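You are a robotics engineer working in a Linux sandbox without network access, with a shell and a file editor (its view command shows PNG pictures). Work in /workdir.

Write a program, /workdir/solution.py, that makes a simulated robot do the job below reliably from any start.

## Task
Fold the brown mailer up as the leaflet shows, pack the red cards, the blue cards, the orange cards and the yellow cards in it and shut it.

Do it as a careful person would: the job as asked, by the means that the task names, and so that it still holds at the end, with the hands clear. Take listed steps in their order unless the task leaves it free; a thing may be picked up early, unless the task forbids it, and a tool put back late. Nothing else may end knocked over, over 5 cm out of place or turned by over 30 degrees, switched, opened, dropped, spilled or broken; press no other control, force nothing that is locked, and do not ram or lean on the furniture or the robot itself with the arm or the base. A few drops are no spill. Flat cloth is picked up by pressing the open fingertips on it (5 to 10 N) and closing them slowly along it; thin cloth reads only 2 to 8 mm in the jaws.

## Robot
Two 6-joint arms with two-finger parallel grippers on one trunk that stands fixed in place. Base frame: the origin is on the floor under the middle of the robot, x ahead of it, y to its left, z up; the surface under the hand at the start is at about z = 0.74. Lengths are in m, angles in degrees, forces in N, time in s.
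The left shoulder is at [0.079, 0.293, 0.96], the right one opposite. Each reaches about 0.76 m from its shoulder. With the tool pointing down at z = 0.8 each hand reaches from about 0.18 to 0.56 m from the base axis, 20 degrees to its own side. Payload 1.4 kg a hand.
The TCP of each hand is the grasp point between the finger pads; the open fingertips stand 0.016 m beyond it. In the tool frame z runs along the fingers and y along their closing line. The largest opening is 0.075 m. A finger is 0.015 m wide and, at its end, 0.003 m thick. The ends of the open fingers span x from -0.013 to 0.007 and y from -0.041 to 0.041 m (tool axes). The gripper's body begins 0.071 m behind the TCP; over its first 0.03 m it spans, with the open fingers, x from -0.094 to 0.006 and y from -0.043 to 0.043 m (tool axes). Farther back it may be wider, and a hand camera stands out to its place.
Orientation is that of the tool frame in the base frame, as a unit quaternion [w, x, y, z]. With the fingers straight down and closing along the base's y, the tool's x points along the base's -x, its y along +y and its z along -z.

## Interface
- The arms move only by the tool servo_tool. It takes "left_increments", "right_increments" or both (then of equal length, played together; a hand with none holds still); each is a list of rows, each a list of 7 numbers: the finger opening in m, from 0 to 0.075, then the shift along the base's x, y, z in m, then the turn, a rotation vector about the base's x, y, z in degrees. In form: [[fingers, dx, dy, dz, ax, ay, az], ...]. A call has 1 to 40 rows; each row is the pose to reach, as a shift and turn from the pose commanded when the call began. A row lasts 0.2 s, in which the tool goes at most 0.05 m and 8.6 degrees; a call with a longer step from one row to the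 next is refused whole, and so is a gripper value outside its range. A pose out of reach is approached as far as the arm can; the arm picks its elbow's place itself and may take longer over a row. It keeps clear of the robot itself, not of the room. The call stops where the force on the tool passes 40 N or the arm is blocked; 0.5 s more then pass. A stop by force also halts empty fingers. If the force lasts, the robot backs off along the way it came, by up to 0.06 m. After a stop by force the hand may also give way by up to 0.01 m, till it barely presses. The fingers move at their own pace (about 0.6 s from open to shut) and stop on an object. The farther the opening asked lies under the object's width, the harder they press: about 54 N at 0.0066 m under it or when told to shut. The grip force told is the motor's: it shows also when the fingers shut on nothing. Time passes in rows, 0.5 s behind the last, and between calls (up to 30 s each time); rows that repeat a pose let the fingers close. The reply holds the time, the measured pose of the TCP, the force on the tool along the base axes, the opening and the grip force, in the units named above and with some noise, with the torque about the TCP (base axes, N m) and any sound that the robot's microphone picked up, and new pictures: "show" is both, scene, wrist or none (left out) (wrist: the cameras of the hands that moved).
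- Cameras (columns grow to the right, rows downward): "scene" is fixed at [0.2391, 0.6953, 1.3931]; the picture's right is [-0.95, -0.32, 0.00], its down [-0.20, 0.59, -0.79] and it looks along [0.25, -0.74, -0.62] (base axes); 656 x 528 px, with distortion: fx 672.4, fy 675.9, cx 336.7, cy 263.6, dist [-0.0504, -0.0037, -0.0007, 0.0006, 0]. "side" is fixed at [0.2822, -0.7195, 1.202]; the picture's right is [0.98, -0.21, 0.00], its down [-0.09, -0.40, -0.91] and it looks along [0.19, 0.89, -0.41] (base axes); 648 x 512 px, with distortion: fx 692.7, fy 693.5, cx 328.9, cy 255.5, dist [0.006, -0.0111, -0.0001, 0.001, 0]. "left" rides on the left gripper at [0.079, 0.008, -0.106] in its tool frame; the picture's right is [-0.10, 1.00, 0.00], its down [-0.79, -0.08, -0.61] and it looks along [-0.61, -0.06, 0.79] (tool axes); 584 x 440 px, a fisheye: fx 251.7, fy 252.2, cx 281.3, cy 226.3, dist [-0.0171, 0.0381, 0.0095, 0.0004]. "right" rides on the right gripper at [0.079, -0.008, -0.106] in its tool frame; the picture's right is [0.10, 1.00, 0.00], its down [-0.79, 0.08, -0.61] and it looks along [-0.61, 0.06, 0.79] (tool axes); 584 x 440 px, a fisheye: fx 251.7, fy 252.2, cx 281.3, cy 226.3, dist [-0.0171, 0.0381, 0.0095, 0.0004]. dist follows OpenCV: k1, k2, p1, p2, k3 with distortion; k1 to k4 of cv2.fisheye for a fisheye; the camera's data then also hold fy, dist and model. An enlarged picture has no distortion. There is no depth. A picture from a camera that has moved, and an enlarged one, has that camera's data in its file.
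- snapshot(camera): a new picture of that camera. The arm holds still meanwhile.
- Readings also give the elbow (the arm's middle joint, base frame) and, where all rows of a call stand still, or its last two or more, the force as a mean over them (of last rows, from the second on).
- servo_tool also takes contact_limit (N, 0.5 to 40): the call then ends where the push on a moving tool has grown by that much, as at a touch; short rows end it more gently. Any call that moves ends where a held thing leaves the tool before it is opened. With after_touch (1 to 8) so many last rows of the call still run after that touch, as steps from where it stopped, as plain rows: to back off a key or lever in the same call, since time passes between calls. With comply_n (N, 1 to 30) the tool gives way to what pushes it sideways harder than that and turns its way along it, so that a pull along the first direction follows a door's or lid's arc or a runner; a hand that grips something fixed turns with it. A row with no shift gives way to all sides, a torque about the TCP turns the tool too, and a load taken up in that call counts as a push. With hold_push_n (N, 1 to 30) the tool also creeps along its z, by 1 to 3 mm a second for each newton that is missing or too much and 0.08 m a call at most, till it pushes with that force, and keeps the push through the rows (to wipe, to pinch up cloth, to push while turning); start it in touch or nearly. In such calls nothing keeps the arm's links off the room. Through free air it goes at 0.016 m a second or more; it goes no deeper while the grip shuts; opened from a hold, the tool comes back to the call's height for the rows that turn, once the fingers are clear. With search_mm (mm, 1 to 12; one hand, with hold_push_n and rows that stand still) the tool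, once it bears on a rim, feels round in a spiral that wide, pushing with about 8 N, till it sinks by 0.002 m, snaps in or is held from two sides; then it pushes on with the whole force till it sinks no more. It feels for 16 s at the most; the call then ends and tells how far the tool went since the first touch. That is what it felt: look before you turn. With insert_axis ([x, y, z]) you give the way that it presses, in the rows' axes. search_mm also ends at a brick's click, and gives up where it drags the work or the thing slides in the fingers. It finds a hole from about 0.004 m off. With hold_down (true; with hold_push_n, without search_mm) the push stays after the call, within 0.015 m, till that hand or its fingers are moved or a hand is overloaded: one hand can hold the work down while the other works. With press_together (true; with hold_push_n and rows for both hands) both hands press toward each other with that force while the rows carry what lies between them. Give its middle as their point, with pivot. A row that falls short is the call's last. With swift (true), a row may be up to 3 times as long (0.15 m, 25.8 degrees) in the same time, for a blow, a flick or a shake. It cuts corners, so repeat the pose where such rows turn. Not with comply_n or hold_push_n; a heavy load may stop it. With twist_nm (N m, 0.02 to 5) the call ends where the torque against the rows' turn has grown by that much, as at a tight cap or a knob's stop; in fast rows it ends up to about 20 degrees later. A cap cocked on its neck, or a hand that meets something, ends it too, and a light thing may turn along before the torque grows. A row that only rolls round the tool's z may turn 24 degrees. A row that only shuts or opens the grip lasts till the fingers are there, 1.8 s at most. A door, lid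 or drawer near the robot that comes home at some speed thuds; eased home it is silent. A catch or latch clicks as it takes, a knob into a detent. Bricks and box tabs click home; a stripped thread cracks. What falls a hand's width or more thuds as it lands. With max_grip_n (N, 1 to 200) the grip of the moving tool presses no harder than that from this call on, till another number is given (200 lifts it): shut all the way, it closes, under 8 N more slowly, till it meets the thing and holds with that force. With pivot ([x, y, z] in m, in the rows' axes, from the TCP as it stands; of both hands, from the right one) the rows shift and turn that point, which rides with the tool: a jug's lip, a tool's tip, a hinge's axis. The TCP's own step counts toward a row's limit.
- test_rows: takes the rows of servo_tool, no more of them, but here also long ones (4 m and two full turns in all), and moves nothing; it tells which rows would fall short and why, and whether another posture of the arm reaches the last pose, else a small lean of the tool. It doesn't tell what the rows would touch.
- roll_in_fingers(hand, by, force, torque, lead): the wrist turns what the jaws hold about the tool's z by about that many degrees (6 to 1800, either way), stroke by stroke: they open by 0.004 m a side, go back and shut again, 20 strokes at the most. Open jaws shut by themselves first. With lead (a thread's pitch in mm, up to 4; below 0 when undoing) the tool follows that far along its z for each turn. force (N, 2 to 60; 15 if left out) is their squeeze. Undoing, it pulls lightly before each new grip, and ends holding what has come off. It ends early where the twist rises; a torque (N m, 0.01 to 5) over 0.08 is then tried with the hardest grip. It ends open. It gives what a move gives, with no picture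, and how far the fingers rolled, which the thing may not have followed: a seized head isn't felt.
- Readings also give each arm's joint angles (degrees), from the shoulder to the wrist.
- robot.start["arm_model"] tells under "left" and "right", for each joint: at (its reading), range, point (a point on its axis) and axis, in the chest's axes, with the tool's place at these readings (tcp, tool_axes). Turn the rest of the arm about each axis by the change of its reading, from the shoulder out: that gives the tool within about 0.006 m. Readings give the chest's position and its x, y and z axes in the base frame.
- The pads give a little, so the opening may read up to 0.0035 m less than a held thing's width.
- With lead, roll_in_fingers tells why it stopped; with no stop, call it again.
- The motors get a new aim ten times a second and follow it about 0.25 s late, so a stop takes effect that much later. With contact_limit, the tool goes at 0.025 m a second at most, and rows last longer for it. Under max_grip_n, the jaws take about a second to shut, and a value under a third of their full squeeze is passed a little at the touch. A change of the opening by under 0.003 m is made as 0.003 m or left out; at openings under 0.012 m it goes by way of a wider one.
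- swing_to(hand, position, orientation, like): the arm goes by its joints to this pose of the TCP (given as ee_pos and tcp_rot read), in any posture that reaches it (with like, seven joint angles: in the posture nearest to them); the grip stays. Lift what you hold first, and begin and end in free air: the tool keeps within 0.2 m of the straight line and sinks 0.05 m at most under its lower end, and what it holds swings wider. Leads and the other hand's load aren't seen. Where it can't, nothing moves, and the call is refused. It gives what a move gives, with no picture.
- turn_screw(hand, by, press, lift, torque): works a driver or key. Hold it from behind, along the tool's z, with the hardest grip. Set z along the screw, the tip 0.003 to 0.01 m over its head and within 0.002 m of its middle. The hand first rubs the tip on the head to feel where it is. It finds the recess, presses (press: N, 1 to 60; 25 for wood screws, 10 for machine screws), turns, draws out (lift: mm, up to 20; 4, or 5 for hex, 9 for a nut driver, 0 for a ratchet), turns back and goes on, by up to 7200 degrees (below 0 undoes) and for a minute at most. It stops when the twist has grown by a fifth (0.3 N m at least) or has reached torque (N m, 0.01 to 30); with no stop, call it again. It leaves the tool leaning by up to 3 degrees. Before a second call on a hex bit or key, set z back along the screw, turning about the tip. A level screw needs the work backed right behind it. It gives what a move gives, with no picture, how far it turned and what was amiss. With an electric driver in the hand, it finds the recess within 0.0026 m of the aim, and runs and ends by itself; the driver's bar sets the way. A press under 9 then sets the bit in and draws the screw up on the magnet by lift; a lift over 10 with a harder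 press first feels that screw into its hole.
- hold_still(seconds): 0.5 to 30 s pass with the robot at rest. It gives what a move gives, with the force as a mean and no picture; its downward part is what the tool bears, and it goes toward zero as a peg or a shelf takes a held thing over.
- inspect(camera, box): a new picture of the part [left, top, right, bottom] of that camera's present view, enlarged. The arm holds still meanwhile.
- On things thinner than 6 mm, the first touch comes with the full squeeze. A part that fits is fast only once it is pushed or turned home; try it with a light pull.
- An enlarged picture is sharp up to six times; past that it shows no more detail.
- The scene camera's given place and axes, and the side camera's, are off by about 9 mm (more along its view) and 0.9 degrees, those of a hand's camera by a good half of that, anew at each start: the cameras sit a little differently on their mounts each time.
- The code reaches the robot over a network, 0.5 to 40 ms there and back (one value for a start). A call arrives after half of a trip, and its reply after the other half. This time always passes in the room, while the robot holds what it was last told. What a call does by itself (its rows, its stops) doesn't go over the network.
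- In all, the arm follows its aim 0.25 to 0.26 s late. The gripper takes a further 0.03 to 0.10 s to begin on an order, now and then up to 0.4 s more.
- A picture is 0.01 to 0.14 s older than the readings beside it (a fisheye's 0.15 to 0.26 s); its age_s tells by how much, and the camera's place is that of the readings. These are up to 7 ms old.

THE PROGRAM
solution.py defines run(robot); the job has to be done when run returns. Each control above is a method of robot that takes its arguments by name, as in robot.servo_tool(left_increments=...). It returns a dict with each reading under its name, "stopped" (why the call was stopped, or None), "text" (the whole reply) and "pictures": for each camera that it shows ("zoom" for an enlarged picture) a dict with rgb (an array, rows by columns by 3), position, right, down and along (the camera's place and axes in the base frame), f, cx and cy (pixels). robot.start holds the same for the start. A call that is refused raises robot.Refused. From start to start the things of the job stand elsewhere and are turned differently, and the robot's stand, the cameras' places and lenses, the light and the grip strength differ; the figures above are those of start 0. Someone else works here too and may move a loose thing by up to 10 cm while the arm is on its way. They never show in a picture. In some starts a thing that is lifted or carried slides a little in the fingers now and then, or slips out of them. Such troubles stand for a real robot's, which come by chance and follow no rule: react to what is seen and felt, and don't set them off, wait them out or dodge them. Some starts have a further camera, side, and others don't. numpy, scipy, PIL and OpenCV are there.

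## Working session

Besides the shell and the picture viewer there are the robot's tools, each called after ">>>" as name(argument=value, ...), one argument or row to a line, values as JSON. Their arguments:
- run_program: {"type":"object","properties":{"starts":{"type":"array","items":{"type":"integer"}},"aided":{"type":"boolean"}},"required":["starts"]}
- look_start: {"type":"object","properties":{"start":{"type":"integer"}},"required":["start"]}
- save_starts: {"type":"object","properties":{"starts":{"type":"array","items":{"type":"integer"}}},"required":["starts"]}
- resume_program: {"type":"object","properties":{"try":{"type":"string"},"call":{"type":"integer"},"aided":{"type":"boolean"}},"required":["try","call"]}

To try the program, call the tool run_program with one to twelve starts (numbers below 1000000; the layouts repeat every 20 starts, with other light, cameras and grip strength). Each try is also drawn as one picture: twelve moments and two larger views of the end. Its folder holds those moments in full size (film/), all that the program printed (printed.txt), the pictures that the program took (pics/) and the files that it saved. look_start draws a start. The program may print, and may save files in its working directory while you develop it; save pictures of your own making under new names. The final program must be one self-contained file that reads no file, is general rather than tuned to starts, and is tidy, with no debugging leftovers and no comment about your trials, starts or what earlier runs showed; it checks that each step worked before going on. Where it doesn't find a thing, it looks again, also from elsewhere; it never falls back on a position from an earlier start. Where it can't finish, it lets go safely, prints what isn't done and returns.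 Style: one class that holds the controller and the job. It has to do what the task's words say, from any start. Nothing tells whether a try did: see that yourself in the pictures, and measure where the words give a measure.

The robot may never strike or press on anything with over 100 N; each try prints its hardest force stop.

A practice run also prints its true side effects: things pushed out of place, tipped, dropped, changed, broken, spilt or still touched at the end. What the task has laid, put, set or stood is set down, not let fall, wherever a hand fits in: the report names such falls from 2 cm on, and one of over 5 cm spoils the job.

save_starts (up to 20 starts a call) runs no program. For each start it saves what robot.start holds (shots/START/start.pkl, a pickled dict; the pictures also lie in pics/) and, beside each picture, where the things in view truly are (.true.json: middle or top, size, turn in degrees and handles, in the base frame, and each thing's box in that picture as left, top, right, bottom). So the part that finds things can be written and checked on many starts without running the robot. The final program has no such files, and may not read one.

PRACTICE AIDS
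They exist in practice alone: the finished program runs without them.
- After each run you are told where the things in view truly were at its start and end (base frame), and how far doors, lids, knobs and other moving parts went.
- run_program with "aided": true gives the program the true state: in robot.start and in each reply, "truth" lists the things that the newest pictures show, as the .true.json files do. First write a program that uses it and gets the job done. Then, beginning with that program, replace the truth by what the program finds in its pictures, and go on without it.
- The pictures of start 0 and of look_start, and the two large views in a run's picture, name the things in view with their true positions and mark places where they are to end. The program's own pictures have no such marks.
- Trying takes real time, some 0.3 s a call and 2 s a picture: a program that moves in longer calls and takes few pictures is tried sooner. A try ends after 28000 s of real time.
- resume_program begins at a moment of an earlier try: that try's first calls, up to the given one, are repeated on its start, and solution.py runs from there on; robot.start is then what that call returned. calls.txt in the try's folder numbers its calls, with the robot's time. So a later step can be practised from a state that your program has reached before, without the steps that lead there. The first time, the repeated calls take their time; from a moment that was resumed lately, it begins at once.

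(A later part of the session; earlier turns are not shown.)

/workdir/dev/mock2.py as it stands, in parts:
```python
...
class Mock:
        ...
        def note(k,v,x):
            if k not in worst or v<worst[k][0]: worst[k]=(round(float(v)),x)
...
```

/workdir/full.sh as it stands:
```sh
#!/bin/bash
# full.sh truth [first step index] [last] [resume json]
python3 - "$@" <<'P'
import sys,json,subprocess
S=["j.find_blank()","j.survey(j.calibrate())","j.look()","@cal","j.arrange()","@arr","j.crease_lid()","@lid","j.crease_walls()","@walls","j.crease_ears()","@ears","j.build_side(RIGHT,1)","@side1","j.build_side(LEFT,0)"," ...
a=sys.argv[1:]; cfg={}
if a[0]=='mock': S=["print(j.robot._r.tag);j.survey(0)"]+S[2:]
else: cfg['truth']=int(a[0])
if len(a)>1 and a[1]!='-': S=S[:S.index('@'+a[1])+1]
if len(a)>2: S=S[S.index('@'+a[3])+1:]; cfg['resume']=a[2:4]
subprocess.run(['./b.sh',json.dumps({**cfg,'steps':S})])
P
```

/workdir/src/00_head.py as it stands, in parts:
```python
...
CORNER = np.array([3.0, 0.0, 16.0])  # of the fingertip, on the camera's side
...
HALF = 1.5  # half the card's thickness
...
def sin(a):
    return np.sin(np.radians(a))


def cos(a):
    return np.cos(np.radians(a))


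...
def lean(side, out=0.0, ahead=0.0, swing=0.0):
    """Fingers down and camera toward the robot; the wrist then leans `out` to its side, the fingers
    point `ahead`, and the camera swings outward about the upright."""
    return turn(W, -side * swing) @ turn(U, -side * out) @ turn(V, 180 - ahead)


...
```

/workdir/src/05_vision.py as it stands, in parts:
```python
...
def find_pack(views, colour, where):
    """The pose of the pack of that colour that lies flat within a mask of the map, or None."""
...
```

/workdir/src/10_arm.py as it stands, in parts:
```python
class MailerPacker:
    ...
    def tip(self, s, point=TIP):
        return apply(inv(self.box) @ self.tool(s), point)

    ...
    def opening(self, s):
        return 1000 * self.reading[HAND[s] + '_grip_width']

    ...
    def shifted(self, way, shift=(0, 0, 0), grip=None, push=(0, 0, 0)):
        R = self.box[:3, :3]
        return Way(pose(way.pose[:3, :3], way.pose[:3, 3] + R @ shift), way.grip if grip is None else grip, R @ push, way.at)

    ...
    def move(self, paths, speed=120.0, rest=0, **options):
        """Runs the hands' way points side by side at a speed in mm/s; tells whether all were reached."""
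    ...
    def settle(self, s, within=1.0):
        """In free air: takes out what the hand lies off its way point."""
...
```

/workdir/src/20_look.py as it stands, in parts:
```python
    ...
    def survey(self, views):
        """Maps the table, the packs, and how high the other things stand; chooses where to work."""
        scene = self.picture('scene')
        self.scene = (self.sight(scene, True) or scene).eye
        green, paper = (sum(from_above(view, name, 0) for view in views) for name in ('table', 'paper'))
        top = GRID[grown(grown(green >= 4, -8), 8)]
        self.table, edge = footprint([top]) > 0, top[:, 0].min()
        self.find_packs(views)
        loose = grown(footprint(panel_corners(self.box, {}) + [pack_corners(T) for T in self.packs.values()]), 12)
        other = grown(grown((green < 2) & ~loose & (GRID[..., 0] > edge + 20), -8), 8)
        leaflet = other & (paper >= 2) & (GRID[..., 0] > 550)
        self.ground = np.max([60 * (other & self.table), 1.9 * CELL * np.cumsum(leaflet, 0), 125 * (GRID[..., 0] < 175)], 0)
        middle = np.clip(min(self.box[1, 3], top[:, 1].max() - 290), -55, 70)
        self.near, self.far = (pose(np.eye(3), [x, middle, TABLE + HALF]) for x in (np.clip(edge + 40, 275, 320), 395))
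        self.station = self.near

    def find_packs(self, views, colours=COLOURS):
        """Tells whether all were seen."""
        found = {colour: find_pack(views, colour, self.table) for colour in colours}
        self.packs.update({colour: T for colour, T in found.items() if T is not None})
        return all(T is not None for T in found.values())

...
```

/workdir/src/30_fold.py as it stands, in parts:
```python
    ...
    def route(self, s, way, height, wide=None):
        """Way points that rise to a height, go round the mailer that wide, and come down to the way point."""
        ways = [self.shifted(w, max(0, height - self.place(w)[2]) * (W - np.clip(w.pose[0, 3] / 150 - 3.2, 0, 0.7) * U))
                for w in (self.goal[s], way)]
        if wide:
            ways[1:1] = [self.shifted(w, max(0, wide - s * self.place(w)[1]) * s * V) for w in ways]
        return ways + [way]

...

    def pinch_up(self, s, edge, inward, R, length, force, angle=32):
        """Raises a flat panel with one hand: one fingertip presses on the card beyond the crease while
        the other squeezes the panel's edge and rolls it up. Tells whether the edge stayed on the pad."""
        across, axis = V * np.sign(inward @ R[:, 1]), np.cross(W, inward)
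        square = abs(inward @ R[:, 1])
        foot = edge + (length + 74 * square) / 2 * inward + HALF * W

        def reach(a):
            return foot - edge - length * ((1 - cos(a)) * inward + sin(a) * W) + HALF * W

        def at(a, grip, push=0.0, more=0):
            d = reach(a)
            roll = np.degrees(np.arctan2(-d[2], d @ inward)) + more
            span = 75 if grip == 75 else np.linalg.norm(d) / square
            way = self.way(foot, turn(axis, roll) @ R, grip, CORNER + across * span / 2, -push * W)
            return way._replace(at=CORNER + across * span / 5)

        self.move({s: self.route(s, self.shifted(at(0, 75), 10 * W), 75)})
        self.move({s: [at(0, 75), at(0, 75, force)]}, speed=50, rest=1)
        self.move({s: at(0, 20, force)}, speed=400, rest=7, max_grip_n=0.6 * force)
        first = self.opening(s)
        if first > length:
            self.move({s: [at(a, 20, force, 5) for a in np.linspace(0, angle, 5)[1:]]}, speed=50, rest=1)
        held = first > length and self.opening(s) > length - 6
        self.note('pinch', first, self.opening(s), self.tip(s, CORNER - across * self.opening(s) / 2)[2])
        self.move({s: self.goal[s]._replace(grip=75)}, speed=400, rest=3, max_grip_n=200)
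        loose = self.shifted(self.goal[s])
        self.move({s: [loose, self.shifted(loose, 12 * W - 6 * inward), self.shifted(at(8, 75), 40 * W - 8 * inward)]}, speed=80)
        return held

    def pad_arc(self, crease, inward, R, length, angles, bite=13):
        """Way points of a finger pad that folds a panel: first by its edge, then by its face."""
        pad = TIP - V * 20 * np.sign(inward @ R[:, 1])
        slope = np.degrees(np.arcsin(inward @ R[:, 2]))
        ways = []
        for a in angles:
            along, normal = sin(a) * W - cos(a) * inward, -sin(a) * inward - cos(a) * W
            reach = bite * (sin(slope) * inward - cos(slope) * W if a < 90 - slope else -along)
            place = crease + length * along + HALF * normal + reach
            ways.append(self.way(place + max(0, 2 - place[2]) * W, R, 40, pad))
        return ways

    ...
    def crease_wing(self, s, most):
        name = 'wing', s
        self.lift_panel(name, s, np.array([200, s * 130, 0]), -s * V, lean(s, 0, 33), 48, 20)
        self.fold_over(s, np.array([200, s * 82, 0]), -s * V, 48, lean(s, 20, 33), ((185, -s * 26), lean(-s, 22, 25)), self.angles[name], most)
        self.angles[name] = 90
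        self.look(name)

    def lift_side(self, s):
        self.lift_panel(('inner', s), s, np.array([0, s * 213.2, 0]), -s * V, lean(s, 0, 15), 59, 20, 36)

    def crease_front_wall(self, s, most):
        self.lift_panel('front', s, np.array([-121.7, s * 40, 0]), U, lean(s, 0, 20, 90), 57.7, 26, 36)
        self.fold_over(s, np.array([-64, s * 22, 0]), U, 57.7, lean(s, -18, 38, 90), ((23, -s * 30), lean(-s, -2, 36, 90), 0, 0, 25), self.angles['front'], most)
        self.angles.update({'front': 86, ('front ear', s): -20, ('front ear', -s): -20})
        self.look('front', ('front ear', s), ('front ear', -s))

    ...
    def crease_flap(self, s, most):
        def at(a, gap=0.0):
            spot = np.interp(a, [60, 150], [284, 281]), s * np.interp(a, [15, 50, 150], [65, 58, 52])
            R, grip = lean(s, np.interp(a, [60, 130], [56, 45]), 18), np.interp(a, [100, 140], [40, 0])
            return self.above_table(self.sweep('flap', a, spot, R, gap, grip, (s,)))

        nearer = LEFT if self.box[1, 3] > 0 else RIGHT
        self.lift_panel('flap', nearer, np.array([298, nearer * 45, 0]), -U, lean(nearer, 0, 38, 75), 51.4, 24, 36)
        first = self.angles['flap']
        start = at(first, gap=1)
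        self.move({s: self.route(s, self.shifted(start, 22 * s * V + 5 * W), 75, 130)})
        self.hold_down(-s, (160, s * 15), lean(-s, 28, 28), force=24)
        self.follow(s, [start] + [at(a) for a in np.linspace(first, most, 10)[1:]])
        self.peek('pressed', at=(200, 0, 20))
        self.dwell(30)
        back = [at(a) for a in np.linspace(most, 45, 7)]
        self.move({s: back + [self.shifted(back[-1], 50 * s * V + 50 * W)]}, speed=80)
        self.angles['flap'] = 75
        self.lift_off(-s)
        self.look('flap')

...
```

```bash
cd /workdir && python3 - <<'E'
p='src/30_fold.py'; t=open(p).read()
a=t.index("    def pinch_up("); b=t.index("    def pad_arc(")
t=t[:a]+'''    def pinch_up(self, s, edge, inward, R, length, force, angle=40):
        """Raises a flat panel with one hand: one fingertip presses on the card beyond the crease while
        the other squeezes the panel's edge and rolls it up. Tells whether the edge stayed on the pad."""
        across = V * np.sign(inward @ R[:, 1])
        line = R @ across
        foot = edge + (length / (line @ inward) + 74) / 2 * line + HALF * W

        def at(a, grip, push=0.0):
            reach = foot - edge - length * ((1 - cos(a)) * inward + sin(a) * W) + HALF * W
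            span = 75 if grip == 75 else np.linalg.norm(reach)
            roll = Rotation.align_vectors(reach, line)[0].as_matrix()
            way = self.way(foot, roll @ R, grip, CORNER + across * span / 2, -push * W)
            return way._replace(at=CORNER + across * span / 5)

        self.move({s: self.route(s, self.shifted(at(0, 75), 10 * W), 75)})
        self.settle(s)
        self.move({s: [at(0, 75), at(0, 75, force)]}, speed=50, rest=1)
        self.move({s: at(0, 20, force)}, speed=400, rest=7, max_grip_n=0.55 * force)
        first = self.opening(s)
        if first > length:
            self.move({s: [at(a, 20, force) for a in np.linspace(0, angle, 5)[1:]]}, speed=18, rest=2)
        held = first > length and self.opening(s) > length - 6
        self.note('pinch', first, self.opening(s), self.tip(s, CORNER - across * self.opening(s) / 2)[2])
        self.move({s: self.goal[s]._replace(grip=75)}, speed=400, rest=3, max_grip_n=200)
        loose = self.shifted(self.goal[s])
        self.move({s: [loose, self.shifted(loose, 12 * W - 6 * inward), self.shifted(at(8, 75), 40 * W - 8 * inward)]}, speed=80)
        return held

'''+t[b:]
t=t.replace("np.array([298, nearer * 45, 0]), -U, lean(nearer, 0, 38, 75), 51.4, 24, 36)","np.array([293.3, nearer * 69.9, 0]), -U, lean(nearer, 0, 34, 50), 46.7, 24)")
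t=t.replace("lean(s, 0, 15), 59, 20, 36)","lean(s, 0, 15), 59, 20)").replace("57.7, 26, 36)","57.7, 26)").replace("lean(s, 0, 33), 48, 20)","lean(s, 0, 33), 48, 20, 36)")
open(p,'w').write(t)
p='src/20_look.py'; t=open(p).read()
t=t.replace("        self.find_packs(views)\n        loose","        self.ground = np.zeros(self.table.shape)\n        self.find_packs(views)\n        loose")
t=t.replace("find_pack(views, colour, self.table)","find_pack(views, colour, self.table & (self.ground == 0))")
open(p,'w').write(t)
E
python3 -c "
import scipy,numpy as np; print(scipy.__version__)
from scipy.spatial.transform import Rotation as R
print(R.align_vectors([1,0,-.5],[1,0,0])[0].as_matrix())"
./full.sh mock walls; (python3 dev/mock2.py 11,0 -v > tmp/a.txt 2>&1 & python3 dev/mock2.py 3,15 -v > tmp/b.txt 2>&1; wait); grep -h '^!!\|SETB\|Error\|^dry' tmp/a.txt tmp/b.txt | grep -v arms | sed "s/'insist:[0-9]*', 'attempt:[0-9]*', //g; s/'crease:[0-9]*', //" | cut -c1-200 | head; ./full.sh 2 - 074_start5 arr
```

```text
1.16.1
[[ 0.89442719  0.          0.4472136 ]
 [ 0.          1.          0.        ]
 [-0.4472136   0.          0.89442719]]
!! 11 call 136 ['crease_walls:1351', 'crease_back_wall:1124'] {'card left': (2, ('0/3', ('lid', (-9, -18, 16))))}
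!! 0 call 137 ['crease_walls:1351', 'crease_back_wall:1124'] {'card left': (4, ('2/3', ('lid', (-9, -15, 16))))}
!! 0 call 145 ['crease_walls:1352', 'crease_front_wall:1049', 'lift_panel:1036', 'pinch_up:982'] {'body right': (24, ('6/8', 9))}
dry run done: 190 calls 324 s
!! 3 call 156 ['crease_walls:1352', 'crease_front_wall:1049', 'lift_panel:1036', 'pinch_up:982'] {'body right': (23, ('6/8', 9))}
!! 3 call 162 ['crease_walls:1352', 'crease_front_wall:1050', 'fold_over:1009'] {'ik right': (4, ('12/15', 'j3'))}
!! 15 call 153 ['crease_walls:1351', 'crease_back_wall:1124'] {'card left': (4, ('2/3', ('lid', (-9, -15, 16))))}
dry run done: 212 calls 348 s
```

>>> resume_program(
  try="074_start5",
  call=127,
  aided=true,
)

```text
start 5: the program ran to its end; ended at 299 s after 84 calls; force stops 0; side effects: none; picture: runs/079_start5/film.png
truly, at the start (base frame, m): brown mailer middle [0.296, 0.005, 0.741], turned -88.0 degrees; red cards middle [0.421, 0.218, 0.749], turned 1.0 degrees; brown mailer inside top [0.3, 0.005, 0.743], turned -88.0 degrees; blue cards middle [0.458, -0.214, 0.749], turned -128.0 degrees; orange cards middle [0.586, 0.201, 0.749], turned 42.0 degrees; yellow cards middle [0.581, -0.212, 0.749], turned 127.0 degrees; pink ticket roll middle [0.31, -0.432, 0.755], turned -15.0 degrees; pink ticket roll middle [0.238, -0.433, 0.755], turned -65.0 degrees; pink ticket roll middle [0.372, -0.388, 0.755], turned 10.0 degrees; pink ticket roll middle [0.306, -0.358, 0.755], turned -40.0 degrees; pink ticket roll middle [0.234, -0.36, 0.755], turned -90.0 degrees; peg stand middle [0.497, -0.39, 0.767], turned -90.0 degrees; brown mailer left inner wall middle [0.291, 0.192, 0.741], turned to 0.0 degrees (shut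 90.0, open 0.0); brown mailer right inner wall middle [0.301, -0.182, 0.741], turned to 0.0 degrees (shut 90.0, open 0.0); brown mailer left wall top middle [0.292, 0.16, 0.741], turned to 0.0 degrees (shut 90.0, open 0.0); brown mailer right wall top middle [0.3, -0.15, 0.741], turned to 0.0 degrees (shut 90.0, open 0.0)
truly, at the end (base frame, m): brown mailer middle [0.3, -0.028, 0.742], turned -91.0 degrees; red cards middle [0.5, 0.22, 0.749], turned 16.0 degrees; brown mailer inside top [0.304, -0.028, 0.743], turned -91.0 degrees; blue cards middle [0.496, -0.261, 0.749], turned -30.0 degrees; orange cards middle [0.586, 0.201, 0.749], turned 42.0 degrees; yellow cards middle [0.581, -0.212, 0.749], turned 127.0 degrees; brown mailer right inner wall middle [0.296, -0.215, 0.742], turned to -0.0 degrees (shut 90.0, open 0.0); brown mailer right wall top middle [0.297, -0.183, 0.742], turned to 0.2 degrees (shut 90.0, open 0.0); brown mailer left inner wall middle [0.303, 0.159, 0.742], turned to -0.0 degrees (shut 90.0, open 0.0); brown mailer left wall top middle [0.303, 0.127, 0.742], turned to 0.2 degrees (shut 90.0, open 0.0); brown mailer right outer wall middle [0.297, -0.151, 0.742], turned to 0.0 degrees (shut 90.0, open 0.0); brown mailer left outer wall middle [0.302, 0.094, 0.742], turned to 0.0 degrees (shut 90.0, open 0.0); brown mailer left front ear middle [0.21, 0.092, 0.742], turned to 0.0 degrees (shut 90.0, open 0.0); brown mailer right front ear middle [0.206, -0.145, 0.742], turned to 0.0 degrees (shut 90.0, open 0.0); brown mailer right back ear middle [0.389, -0.148, 0.742], turned to 0.0 degrees (shut 90.0, open 0.0); brown mailer left back ear middle [0.394, 0.089, 0.742], turned to 0.0 degrees (shut 90.0, open 0.0)
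truly, parts that move: brown mailer left inner wall turns from 90 (shut) to 0 (open) degrees: 0 at the start, 0 to 0 on the way, -0 at the end; brown mailer right inner wall turns from 90 (shut) to 0 (open) degrees: 0 at the start, 0 to 0 on the way, -0 at the end; brown mailer left wall top turns from 90 (shut) to 0 (open) degrees: 0 at the start, 0 to 0.2 on the way, 0.2 at the end; brown mailer right wall top turns from 90 (shut) to 0 (open) degrees: 0 at the start, 0 to 0.2 on the way, 0.2 at the end; brown mailer right outer wall turns from 90 (shut) to 0 (open) degrees: -0 at the start, -0 to -0 on the way, 0 at the end; brown mailer left outer wall turns from 90 (shut) to 0 (open) degrees: -0 at the start, -0 to -0 on the way, 0 at the end; brown mailer right back ear turns from 90 (shut) to 0 (open) degrees: 0 at the start, 0 to 0 on the way, 0 at the end; brown mailer right front ear turns from 90 (shut) to 0 (open) degrees: 0 at the start, 0 to 0 on the way, 0 at the end
pinch 64.4 19.9 1.7
#143 look 0.86 at [278. -22.] -1 err [0.1 0.1] -0.2 flap 0
pinch 66.6 21.6 1.9
#157 look 0.86 at [281. -23.] -1 err [0.2 0.1] -0.1 flap 0
pinch 65.8 21.0 1.6
#170 look 0.86 at [285. -25.] -1 err [0.5 0.5] -0.1 flap 0
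pinch 65.8 19.6 1.3
#183 look 0.85 at [287. -26.] -1 err [0.1 0.2] -0.1 flap 0
pinch 65.8 21.6 1.7
#196 look 0.88 at [290. -28.] -1 err [-0.1  0.1] -0.0 flap 0
pinch 65.8 20.2 1.4
#211 look 0.89 at [293. -30.] -2 err [-0.3 -0.1] -0.0 flap 0
SETBACK j.crease_lid() a panel does not come off the table
END t 298
```

```bash
cd /workdir; ls src; wc -l src/*.py; cat src/00_head.py src/08_class.py src/10_arm.py
```

```text
00_head.py
05_vision.py
08_class.py
10_arm.py
20_look.py
25_pack.py
30_fold.py
90_dev.py
cfg.json
x1.txt
  167 src/00_head.py
  259 src/05_vision.py
    4 src/08_class.py
  192 src/10_arm.py
  123 src/20_look.py
  185 src/25_pack.py
  463 src/30_fold.py
  125 src/90_dev.py
 1518 total
"""Folds a roll-end mailer, packs four packs of cards in it and shuts it.

Lengths are in mm and angles in degrees, except joint angles (radians). The mailer's frame has its
origin in the middle of the base panel, u toward the lid, v to the left and w up.
"""
import re
from collections import namedtuple
from functools import partial
from itertools import islice

import cv2
import numpy as np
from scipy.optimize import least_squares, minimize
from scipy.spatial.transform import Rotation

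LEFT, RIGHT = 1, -1
HAND = {LEFT: 'left', RIGHT: 'right'}
JOINTS = [0, 1, 3, 4, 5, 6]
U, V, W = np.eye(3)

SERVO_GIVE = np.radians([0.72, 0.72, 0.72, 5.3, 5.3, 5.3])  # per N m
DRIVE_GIVE = np.radians([0.0, 0.04, 0.14, 0.5, 0.5, 0.5])  # per N m, unseen by the encoders
JOINT_LAG = np.radians([0.12, 0.3, 0.25, 0.2, 0.23, 0.14])  # from friction
BACKLASH = np.radians([0.12, 0, 0, 0, 0, 0])
LINK_WEIGHT = 9.81 * np.array([0.2, 1.47, 0.98, 0.47, 0.40, 0.75])
TIP = np.array([-3.0, 0.0, 16.0])
CORNER = np.array([3.0, 0.0, 16.0])  # of the fingertip, on the camera's side
# Balls that hold the gripper's body and its camera: x, y, z in the tool's frame, and the radius.
BULK = np.array([(90, 0, -118, 18), (45, 0, -125, 8), (-44, 0, -105, 28), (-44, 0, -135, 28), (-88, 0, -66, 10),
                 (-3, 38, -85, 10), (-3, -38, -85, 10), (-78, 35, -88, 10), (-78, -35, -88, 10)], float)
JOINT_MARGIN = np.radians([6, 6, 20, 6, 6, 6])
HALF = 1.5  # half the card's thickness
COLOURS = 'red', 'blue', 'orange', 'yellow'
PACK = np.array([34, 22.5, 9])  # half of a pack's size
TILTS = 22, 30, 10, 37, 0, -12  # of the hand along a pack that it takes
DRAG_TILTS = (0, 25, 0), (0, 42, 0), (0, 25, 70), (-35, 20, 90), (20, 52, 0), (-20, 52, 25)
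PACKING_TILTS = 22, 28, 16  # of the hand, that keep it clear of the box's side walls
REACHES = 16, 12, 8, 6, 4, 3, 2, 2  # pixels searched for an edge, round by round
TABLE = 740.0
CELL = 4.0
GRID = np.stack(np.meshgrid(np.arange(80, 880, CELL), np.arange(-520, 520, CELL), TABLE, indexing='ij'), -1)[:, :, 0]

# Where a hand looks at the flat blank from: x, y, height, and how it leans out, ahead and swings.
LOOKOUTS = [(360, 230, 130, 40, 10, 0), (400, 160, 110, 0, -25, -55), (290, 0, 130, -15, -15, -55),
            (290, -30, 160, 0, 42, 0), (290, 150, 160, -25, 42, 0), (360, 160, 110, 55, 42, 30),
            (330, 80, 110, 0, -25, 115), (480, 80, 160, -15, 5, 115), (380, 120, 140, 0, 20, 80),
            (440, 230, 110, -25, 42, 60), (440, 270, 170, 0, 15, 0), (300, 290, 170, 0, 5, 0)]

View = namedtuple('View', 'picture maps eye play')
Way = namedtuple('Way', 'pose grip push at', defaults=[np.zeros(3), TIP])
Panel = namedtuple('Panel', 'parent axis point outline')


def sin(a):
    return np.sin(np.radians(a))


def cos(a):
    return np.cos(np.radians(a))


def unit(v):
    return np.asarray(v, float) / np.linalg.norm(v)


def rot(v):
    return cv2.Rodrigues(np.asarray(v, float))[0]


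def turn(axis, angle):
    return rot(np.asarray(axis) * np.radians(angle))


def rotvec(R):
    return Rotation.from_matrix(R).as_rotvec()


def pose(R, p):
    T = np.eye(4)
    T[:3, :3], T[:3, 3] = R, p
    return T


def inv(T):
    return pose(T[:3, :3].T, -T[:3, :3].T @ T[:3, 3])


def hinge(axis, point, radians):
    R = rot(np.asarray(axis) * radians)
    return pose(R, point - R @ point)


def apply(T, P):
    return np.asarray(P, float) @ T[:3, :3].T + T[:3, 3]


def blend(A, B, t):
    R = rot(t * rotvec(B[:3, :3] @ A[:3, :3].T)) @ A[:3, :3]
    return pose(R, A[:3, 3] + t * (B[:3, 3] - A[:3, 3]))


def lean(side, out=0.0, ahead=0.0, swing=0.0):
    """Fingers down and camera toward the robot; the wrist then leans `out` to its side, the fingers
    point `ahead`, and the camera swings outward about the upright."""
    return turn(W, -side * swing) @ turn(U, -side * out) @ turn(V, 180 - ahead)


def inside(outline, P):
    x, y = P[:, 0, None], P[:, 1, None]
    a, b = outline, np.roll(outline, -1, 0)
    cross = (b[:, 0] - a[:, 0]) * (y - a[:, 1]) / (b[:, 1] - a[:, 1] + 1e-12) + a[:, 0]
    return (((a[:, 1] > y) != (b[:, 1] > y)) & (x < cross)).sum(1) % 2 == 1


def finger_points(grip, which=(1, -1)):
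    """Points on the fingers' faces, in the tool's frame."""
    h = np.r_[np.arange(0, 40, 1.0), np.arange(40, 79, 3.0)][:, None]
    back = np.interp(h, [0, 48, 60, 66], [-9, -50, -72, -92])
    x = back + (3.5 - back) * np.linspace(0, 1, 7)
    thick = np.interp(h, [0, 26, 65], [2.5, 7, 23])
    faces = [np.broadcast_arrays(x, k * (grip / 2 + t), TIP[2] - h) for k in which for t in (0, thick)]
    return np.concatenate([np.stack(f, -1).reshape(-1, 3) for f in faces])


def blank_panels():
    panels = {}

    def add(name, parent, axis, point, outline):
        panels[name] = Panel(parent, axis, np.array(point, float), np.array(outline, float))

    def mirror(points):
        return [(u, -v) for u, v in points][::-1]

    notch = [(-121.7 + 11 * cos(a), 11 * sin(a)) for a in np.linspace(90, -90, 7)]
    corner = [(278 + 20 * cos(a), 57 + 20 * sin(a)) for a in np.linspace(0, 90, 5)] + [(246.6, 77)]
    ear = [(67.3, 90), (120, 90), (117, 126), (104, 148.7), (71, 148.7), (67.3, 145)]
    half = [(61.2, 158.1), (58.5, 213.2), (46, 213.2), (43.5, 216.6), (24, 216.6), (21.5, 213.2)]
    wing = [(124, 82), (240, 82), (224, 130), (177, 130), (160, 122.3), (143, 111), (131, 98)]
    add('base', None, V, (0, 0, 0), [(-64, -93.3), (64, -93.3), (64, 93.3), (-64, 93.3)])
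    add('front', 'base', V, (-64, 0, 0), [(-64, -90), (-64, 90), (-121.7, 90)] + notch + [(-121.7, -90)])
    add('back', 'base', -V, (64, 0, 0), [(64, -90), (122.3, -90), (122.3, 90), (64, 90)])
    add('lid', 'back', -V, (122.3, 0, 0), [(122.3, -82), (246.6, -82), (246.6, 82), (122.3, 82)])
    add('flap', 'lid', -V, (246.6, 0, 0), mirror(corner) + corner)
    for s in HAND:
        for name, parent, v, outline in (
                ('back ear', 'back', 90, ear),
                ('front ear', 'front', 90, [(-u, v) for u, v in ear][::-1]),
                ('outer', 'base', 93.3, [(-65.5, 93.3), (65.5, 93.3), (65.5, 151.3), (-65.5, 151.3)]),
                ('top', ('outer', s), 151.3, [(-61.5, 151.3), (61.5, 151.3), (61.2, 158.1), (-61.2, 158.1)]),
                ('inner', ('top', s), 158.1, half + [(-u, v) for u, v in half][::-1]),
                ('wing', 'lid', 82, wing)):
            add((name, s), parent, s * U, (0, s * v, 0), outline if s > 0 else mirror(outline))
    return panels


PANELS = blank_panels()
BUILT = {**dict.fromkeys(list(PANELS)[1:], 90.0), 'lid': -72.0}


def panel_poses(angles):
    """Where each panel's flat coordinates lie in the mailer's frame, for these crease angles."""
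    poses = {None: np.eye(4)}
    for name, p in PANELS.items():
        poses[name] = poses[p.parent] @ hinge(p.axis, p.point, np.radians(angles.get(name, 0)))
    return poses


class Setback(Exception):
    """A step did not work and trying again did not help."""


class MailerPacker:
    def __init__(self, robot):
        self.robot = robot
        self.reading = robot.start
        self.arm = {s: self.load_arm(s) for s in HAND}
        self.mount = {s: inv(self.read_pose(s)) @ camera_pose(self.reading['pictures'][HAND[s]]) for s in HAND}
        self.trim = {s: np.zeros(12) for s in HAND}
        self.stand = np.eye(4)
        self.aim = {s: self.read_pose(s) for s in HAND}
        self.goal = {s: Way(self.tool(s), 1000 * self.reading[HAND[s] + '_grip_width'], np.zeros(3)) for s in HAND}
        self.drive = {s: (self.joints(s), np.zeros(6)) for s in HAND}
        self.box = np.eye(4)
        self.angles = {}
        self.packs = {}
        self.heard = []

    # ---- Kinematics ----

    def load_arm(self, s):
        start = self.robot.start
        model = start['arm_model'][HAND[s]]
        chest = pose(np.array(start['chest axes']).T, 1000 * np.array(start['chest position']))
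        axes = Rotation.from_matrix(np.array(model['tool_axes']).T).as_matrix()
        return dict(at=np.radians(model['at'])[JOINTS], range=np.radians(model['range'])[JOINTS],
                    point=apply(chest, 1000 * np.array(model['point'])[JOINTS]),
                    axis=np.array([unit(model['axis'][i]) for i in JOINTS]) @ chest[:3, :3].T,
                    tool=chest @ pose(axes, 1000 * np.array(model['tcp'])))

    def chain(self, s, q):
        """The tool's pose, and a point on and the axis of each joint."""
        arm, T, points, axes = self.arm[s], np.eye(4), [], []
        for point, axis, angle in zip(arm['point'], arm['axis'], q - arm['at']):
            points.append(T[:3, :3] @ point + T[:3, 3])
            axes.append(T[:3, :3] @ axis)
            T = T @ hinge(axis, point, angle)
        return T @ arm['tool'], np.array(points), np.array(axes)

    def solve(self, s, target, q):
        """The joint angles near q that put the tool at the target, and whether they do."""
        q = np.array(q, float)
        for _ in range(50):
            T, points, axes = self.chain(s, q)
            error = np.r_[(target[:3, 3] - T[:3, 3]) / 1000, rotvec(target[:3, :3] @ T[:3, :3].T)]
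            if np.abs(error).max() < 2e-5:
                break
            J = np.vstack([np.cross(axes, T[:3, 3] - points).T / 1000, axes.T])
            step = np.linalg.solve(J.T @ J + 1e-5 * np.eye(6), J.T @ error)
            q += step * min(1, 0.4 / np.abs(step).max())
        return q, np.abs(error).max() < 1e-3

    def weight_torque(self, s, q):
        T, P, axes = self.chain(s, q)
        centres = np.array([P[1], *(P[1:5] + P[2:6]) / 2, apply(T, [-35, 0, -100])])
        arms = np.array([LINK_WEIGHT[i:] @ (centres[i:] - P[i]) for i in range(6)]) / 1000
        return axes[:, 1] * arms[:, 0] - axes[:, 0] * arms[:, 1]

    def slack(self, s, q):
        """How far the joints truly lie from their readings."""
        return np.radians(self.trim[s][:6]) + DRIVE_GIVE * self.weight_torque(s, q)

    def read_pose(self, s):
        w, x, y, z = self.reading[HAND[s] + '_tcp_rot']
        return pose(Rotation.from_quat([x, y, z, w]).as_matrix(), 1000 * np.array(self.reading[HAND[s] + '_ee_pos']))

    def joints(self, s):
        return self.solve(s, self.read_pose(s), np.radians(self.reading[HAND[s] + '_joint angles'])[JOINTS])[0]

    def tool(self, s):
        q = self.joints(s)
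        return self.stand @ self.chain(s, q + self.slack(s, q))[0]

    def tip(self, s, point=TIP):
        return apply(inv(self.box) @ self.tool(s), point)

    def load(self, s):
        """The force with which the fingertips push, from how far the joints trail their aims."""
        q = self.joints(s)
        T, points, axes = self.chain(s, q)
        levers = np.cross(axes, apply(T, TIP) - points) / 1000
        weights = 1 / np.array([3, 3, 3, 1, 1, 1])
        torque = (self.solve(s, self.aim[s], q)[0] - self.drive[s][1] - q) / SERVO_GIVE
        return self.box[:3, :3].T @ np.linalg.lstsq(levers * weights[:, None], torque * weights, rcond=None)[0]

    def opening(self, s):
        return 1000 * self.reading[HAND[s] + '_grip_width']

    # ---- Motion ----

    def way(self, place, R, grip=0.0, point=TIP, push=(0, 0, 0)):
        """The tool's `point` at a place in the mailer's frame, pushing with a force in N."""
        return Way(self.box @ pose(R, place - R @ point), grip, self.box[:3, :3] @ push)

    def shifted(self, way, shift=(0, 0, 0), grip=None, push=(0, 0, 0)):
        R = self.box[:3, :3]
        return Way(pose(way.pose[:3, :3], way.pose[:3, 3] + R @ shift), way.grip if grip is None else grip, R @ push, way.at)

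    def command(self, s, way, q):
        """The pose to ask for so that the soft arm reaches the way point and pushes as it says."""
        q, _ = self.solve(s, inv(self.stand) @ way.pose, q)
        T, points, axes = self.chain(s, q)
        torque = np.cross(axes, apply(T, way.at) - points) @ way.push / 1000
        wanted = q - self.slack(s, q) + (SERVO_GIVE + DRIVE_GIVE) * torque
        last, lead = self.drive[s]
        self.drive[s] = wanted, np.clip(lead + 2 * (wanted - last), -JOINT_LAG, JOINT_LAG)
        return self.chain(s, sum(self.drive[s]))[0], q

    def move(self, paths, speed=120.0, rest=0, **options):
        """Runs the hands' way points side by side at a speed in mm/s; tells whether all were reached."""
        paths = {s: [self.goal[s]] + (p if isinstance(p, list) else [p]) for s, p in paths.items()}
        rows = {s: [] for s in paths}
        q = {s: self.joints(s) for s in paths}
        for i in range(1, max(map(len, paths.values()))):
            legs = {s: (p[min(i - 1, len(p) - 1)], p[min(i, len(p) - 1)]) for s, p in paths.items()}
            count = max(self.row_count(a, b, speed) for a, b in legs.values())
            for s, (a, b) in legs.items():
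                for t in np.arange(1, count + 1) / count:
                    way = Way(blend(a.pose, b.pose, t), *(x + t * (y - x) for x, y in zip(a[1:], b[1:])))
                    aim, q[s] = self.command(s, way, q[s])
                    rows[s].append((aim, way.grip))
        for s in paths:
            rows[s] += rows[s][-1:] * rest
            self.goal[s] = paths[s][-1]
        return self.play(rows, options)

    def settle(self, s, within=1.0):
        """In free air: takes out what the hand lies off its way point."""
        for _ in range(3):
            if np.linalg.norm(self.tip(s) - self.place(self.goal[s])) < within:
                break
            self.drive[s] = self.joints(s), self.drive[s][1]
            self.aim[s] = self.chain(s, sum(self.drive[s]))[0]
            self.move({s: self.goal[s]}, rest=1)

    def follow(self, s, ways, most=12.0):
        """Keeps to the way points against a load: at each the hand pushes as hard as it was pushed back at the last."""
        push = np.zeros(3)
        for way in ways + ways[-1:] * 2:
            self.move({s: self.shifted(way, push=push)}, speed=70)
            push = self.load(s)
            self.trace(push, self.tip(s) - self.place(way))
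            push *= min(1, most / np.linalg.norm(push))

    @staticmethod
    def row_count(a, b, speed):
        shift = np.linalg.norm(b.pose[:3, 3] - a.pose[:3, 3]) + 2 * np.linalg.norm(b.push - a.push)
        angle = np.degrees(np.linalg.norm(rotvec(b.pose[:3, :3] @ a.pose[:3, :3].T)))
        return max(1, int(np.ceil(max(5 * shift / speed, angle / min(7, speed / 8), 1.5 * abs(b.grip - a.grip) / speed))))

    def play(self, rows, options):
        while any(rows.values()):
            rows, increments = self.limit_steps(rows), {}
            for s, path in rows.items():
                start, part = self.aim[s], path[:40]
                increments[HAND[s] + '_increments'] = [
                    np.r_[np.clip(grip, 0, 75) / 1000, (T[:3, 3] - start[:3, 3]) / 1000,
                          np.degrees(rotvec(T[:3, :3] @ start[:3, :3].T))].tolist() for T, grip in part]
                self.aim[s] = part[-1][0]
            self.reading = self.robot.servo_tool(**increments, **options)
            text, done = self.reading['text'], 40
            self.heard += [line for line in text.split('\n') if 'click' in line]
            if self.reading['stopped'] or 'short by' in text:
                idle = {s: self.aim[s] for s in HAND if s not in rows and self.reading['stopped']}
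                self.aim.update({s: self.read_pose(s) for s in (*rows, *idle)})
                slip = re.search(r'row (\d+).*left the tool', text)
                if not slip:
                    self.goal.update({s: Way(self.tool(s), self.goal[s].grip, np.zeros(3)) for s in (*rows, *idle)})
                    return False
                done = max(1, int(slip[1])) - 1
                rows.update({s: [(T, self.goal[s].grip)] * len(rows[-s]) for s, T in idle.items()})
            rows = {s: path[done:] for s, path in rows.items()}
        return True

    def limit_steps(self, rows):
        """Splits the rows that are longer than the robot takes."""
        last, split = {s: self.aim[s] for s in rows}, {s: [] for s in rows}
        for row in zip(*rows.values()):
            steps = [inv(last[s]) @ T for s, (T, _) in zip(rows, row)]
            count = int(max(max(np.linalg.norm(D[:3, 3]) / 45, np.linalg.norm(rotvec(D[:3, :3])) / 0.14) for D in steps)) + 1
            for s, (T, grip) in zip(rows, row):
                split[s] += [(blend(last[s], T, (i + 1) / count), grip) for i in range(count)]
                last[s] = T
        return split

    def against(self, angles, panel, spot, R, grip=0.0, finger=(1, -1), gap=0.0):
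        """The way point with the fingertip behind a spot of a panel's outer face, as deep as lets the
        finger just touch the panel."""
        T = panel_poses(angles)[panel]
        point = TIP + V * np.mean(finger) * grip / 2
        points = (finger_points(grip, finger) - point) @ R.T @ T[:3, :3] + [*spot, 0]
        depth = points[inside(PANELS[panel].outline, points), 2].max(initial=0)
        return self.way(apply(T, [*spot, -HALF - depth - gap]), R, grip, point)
```

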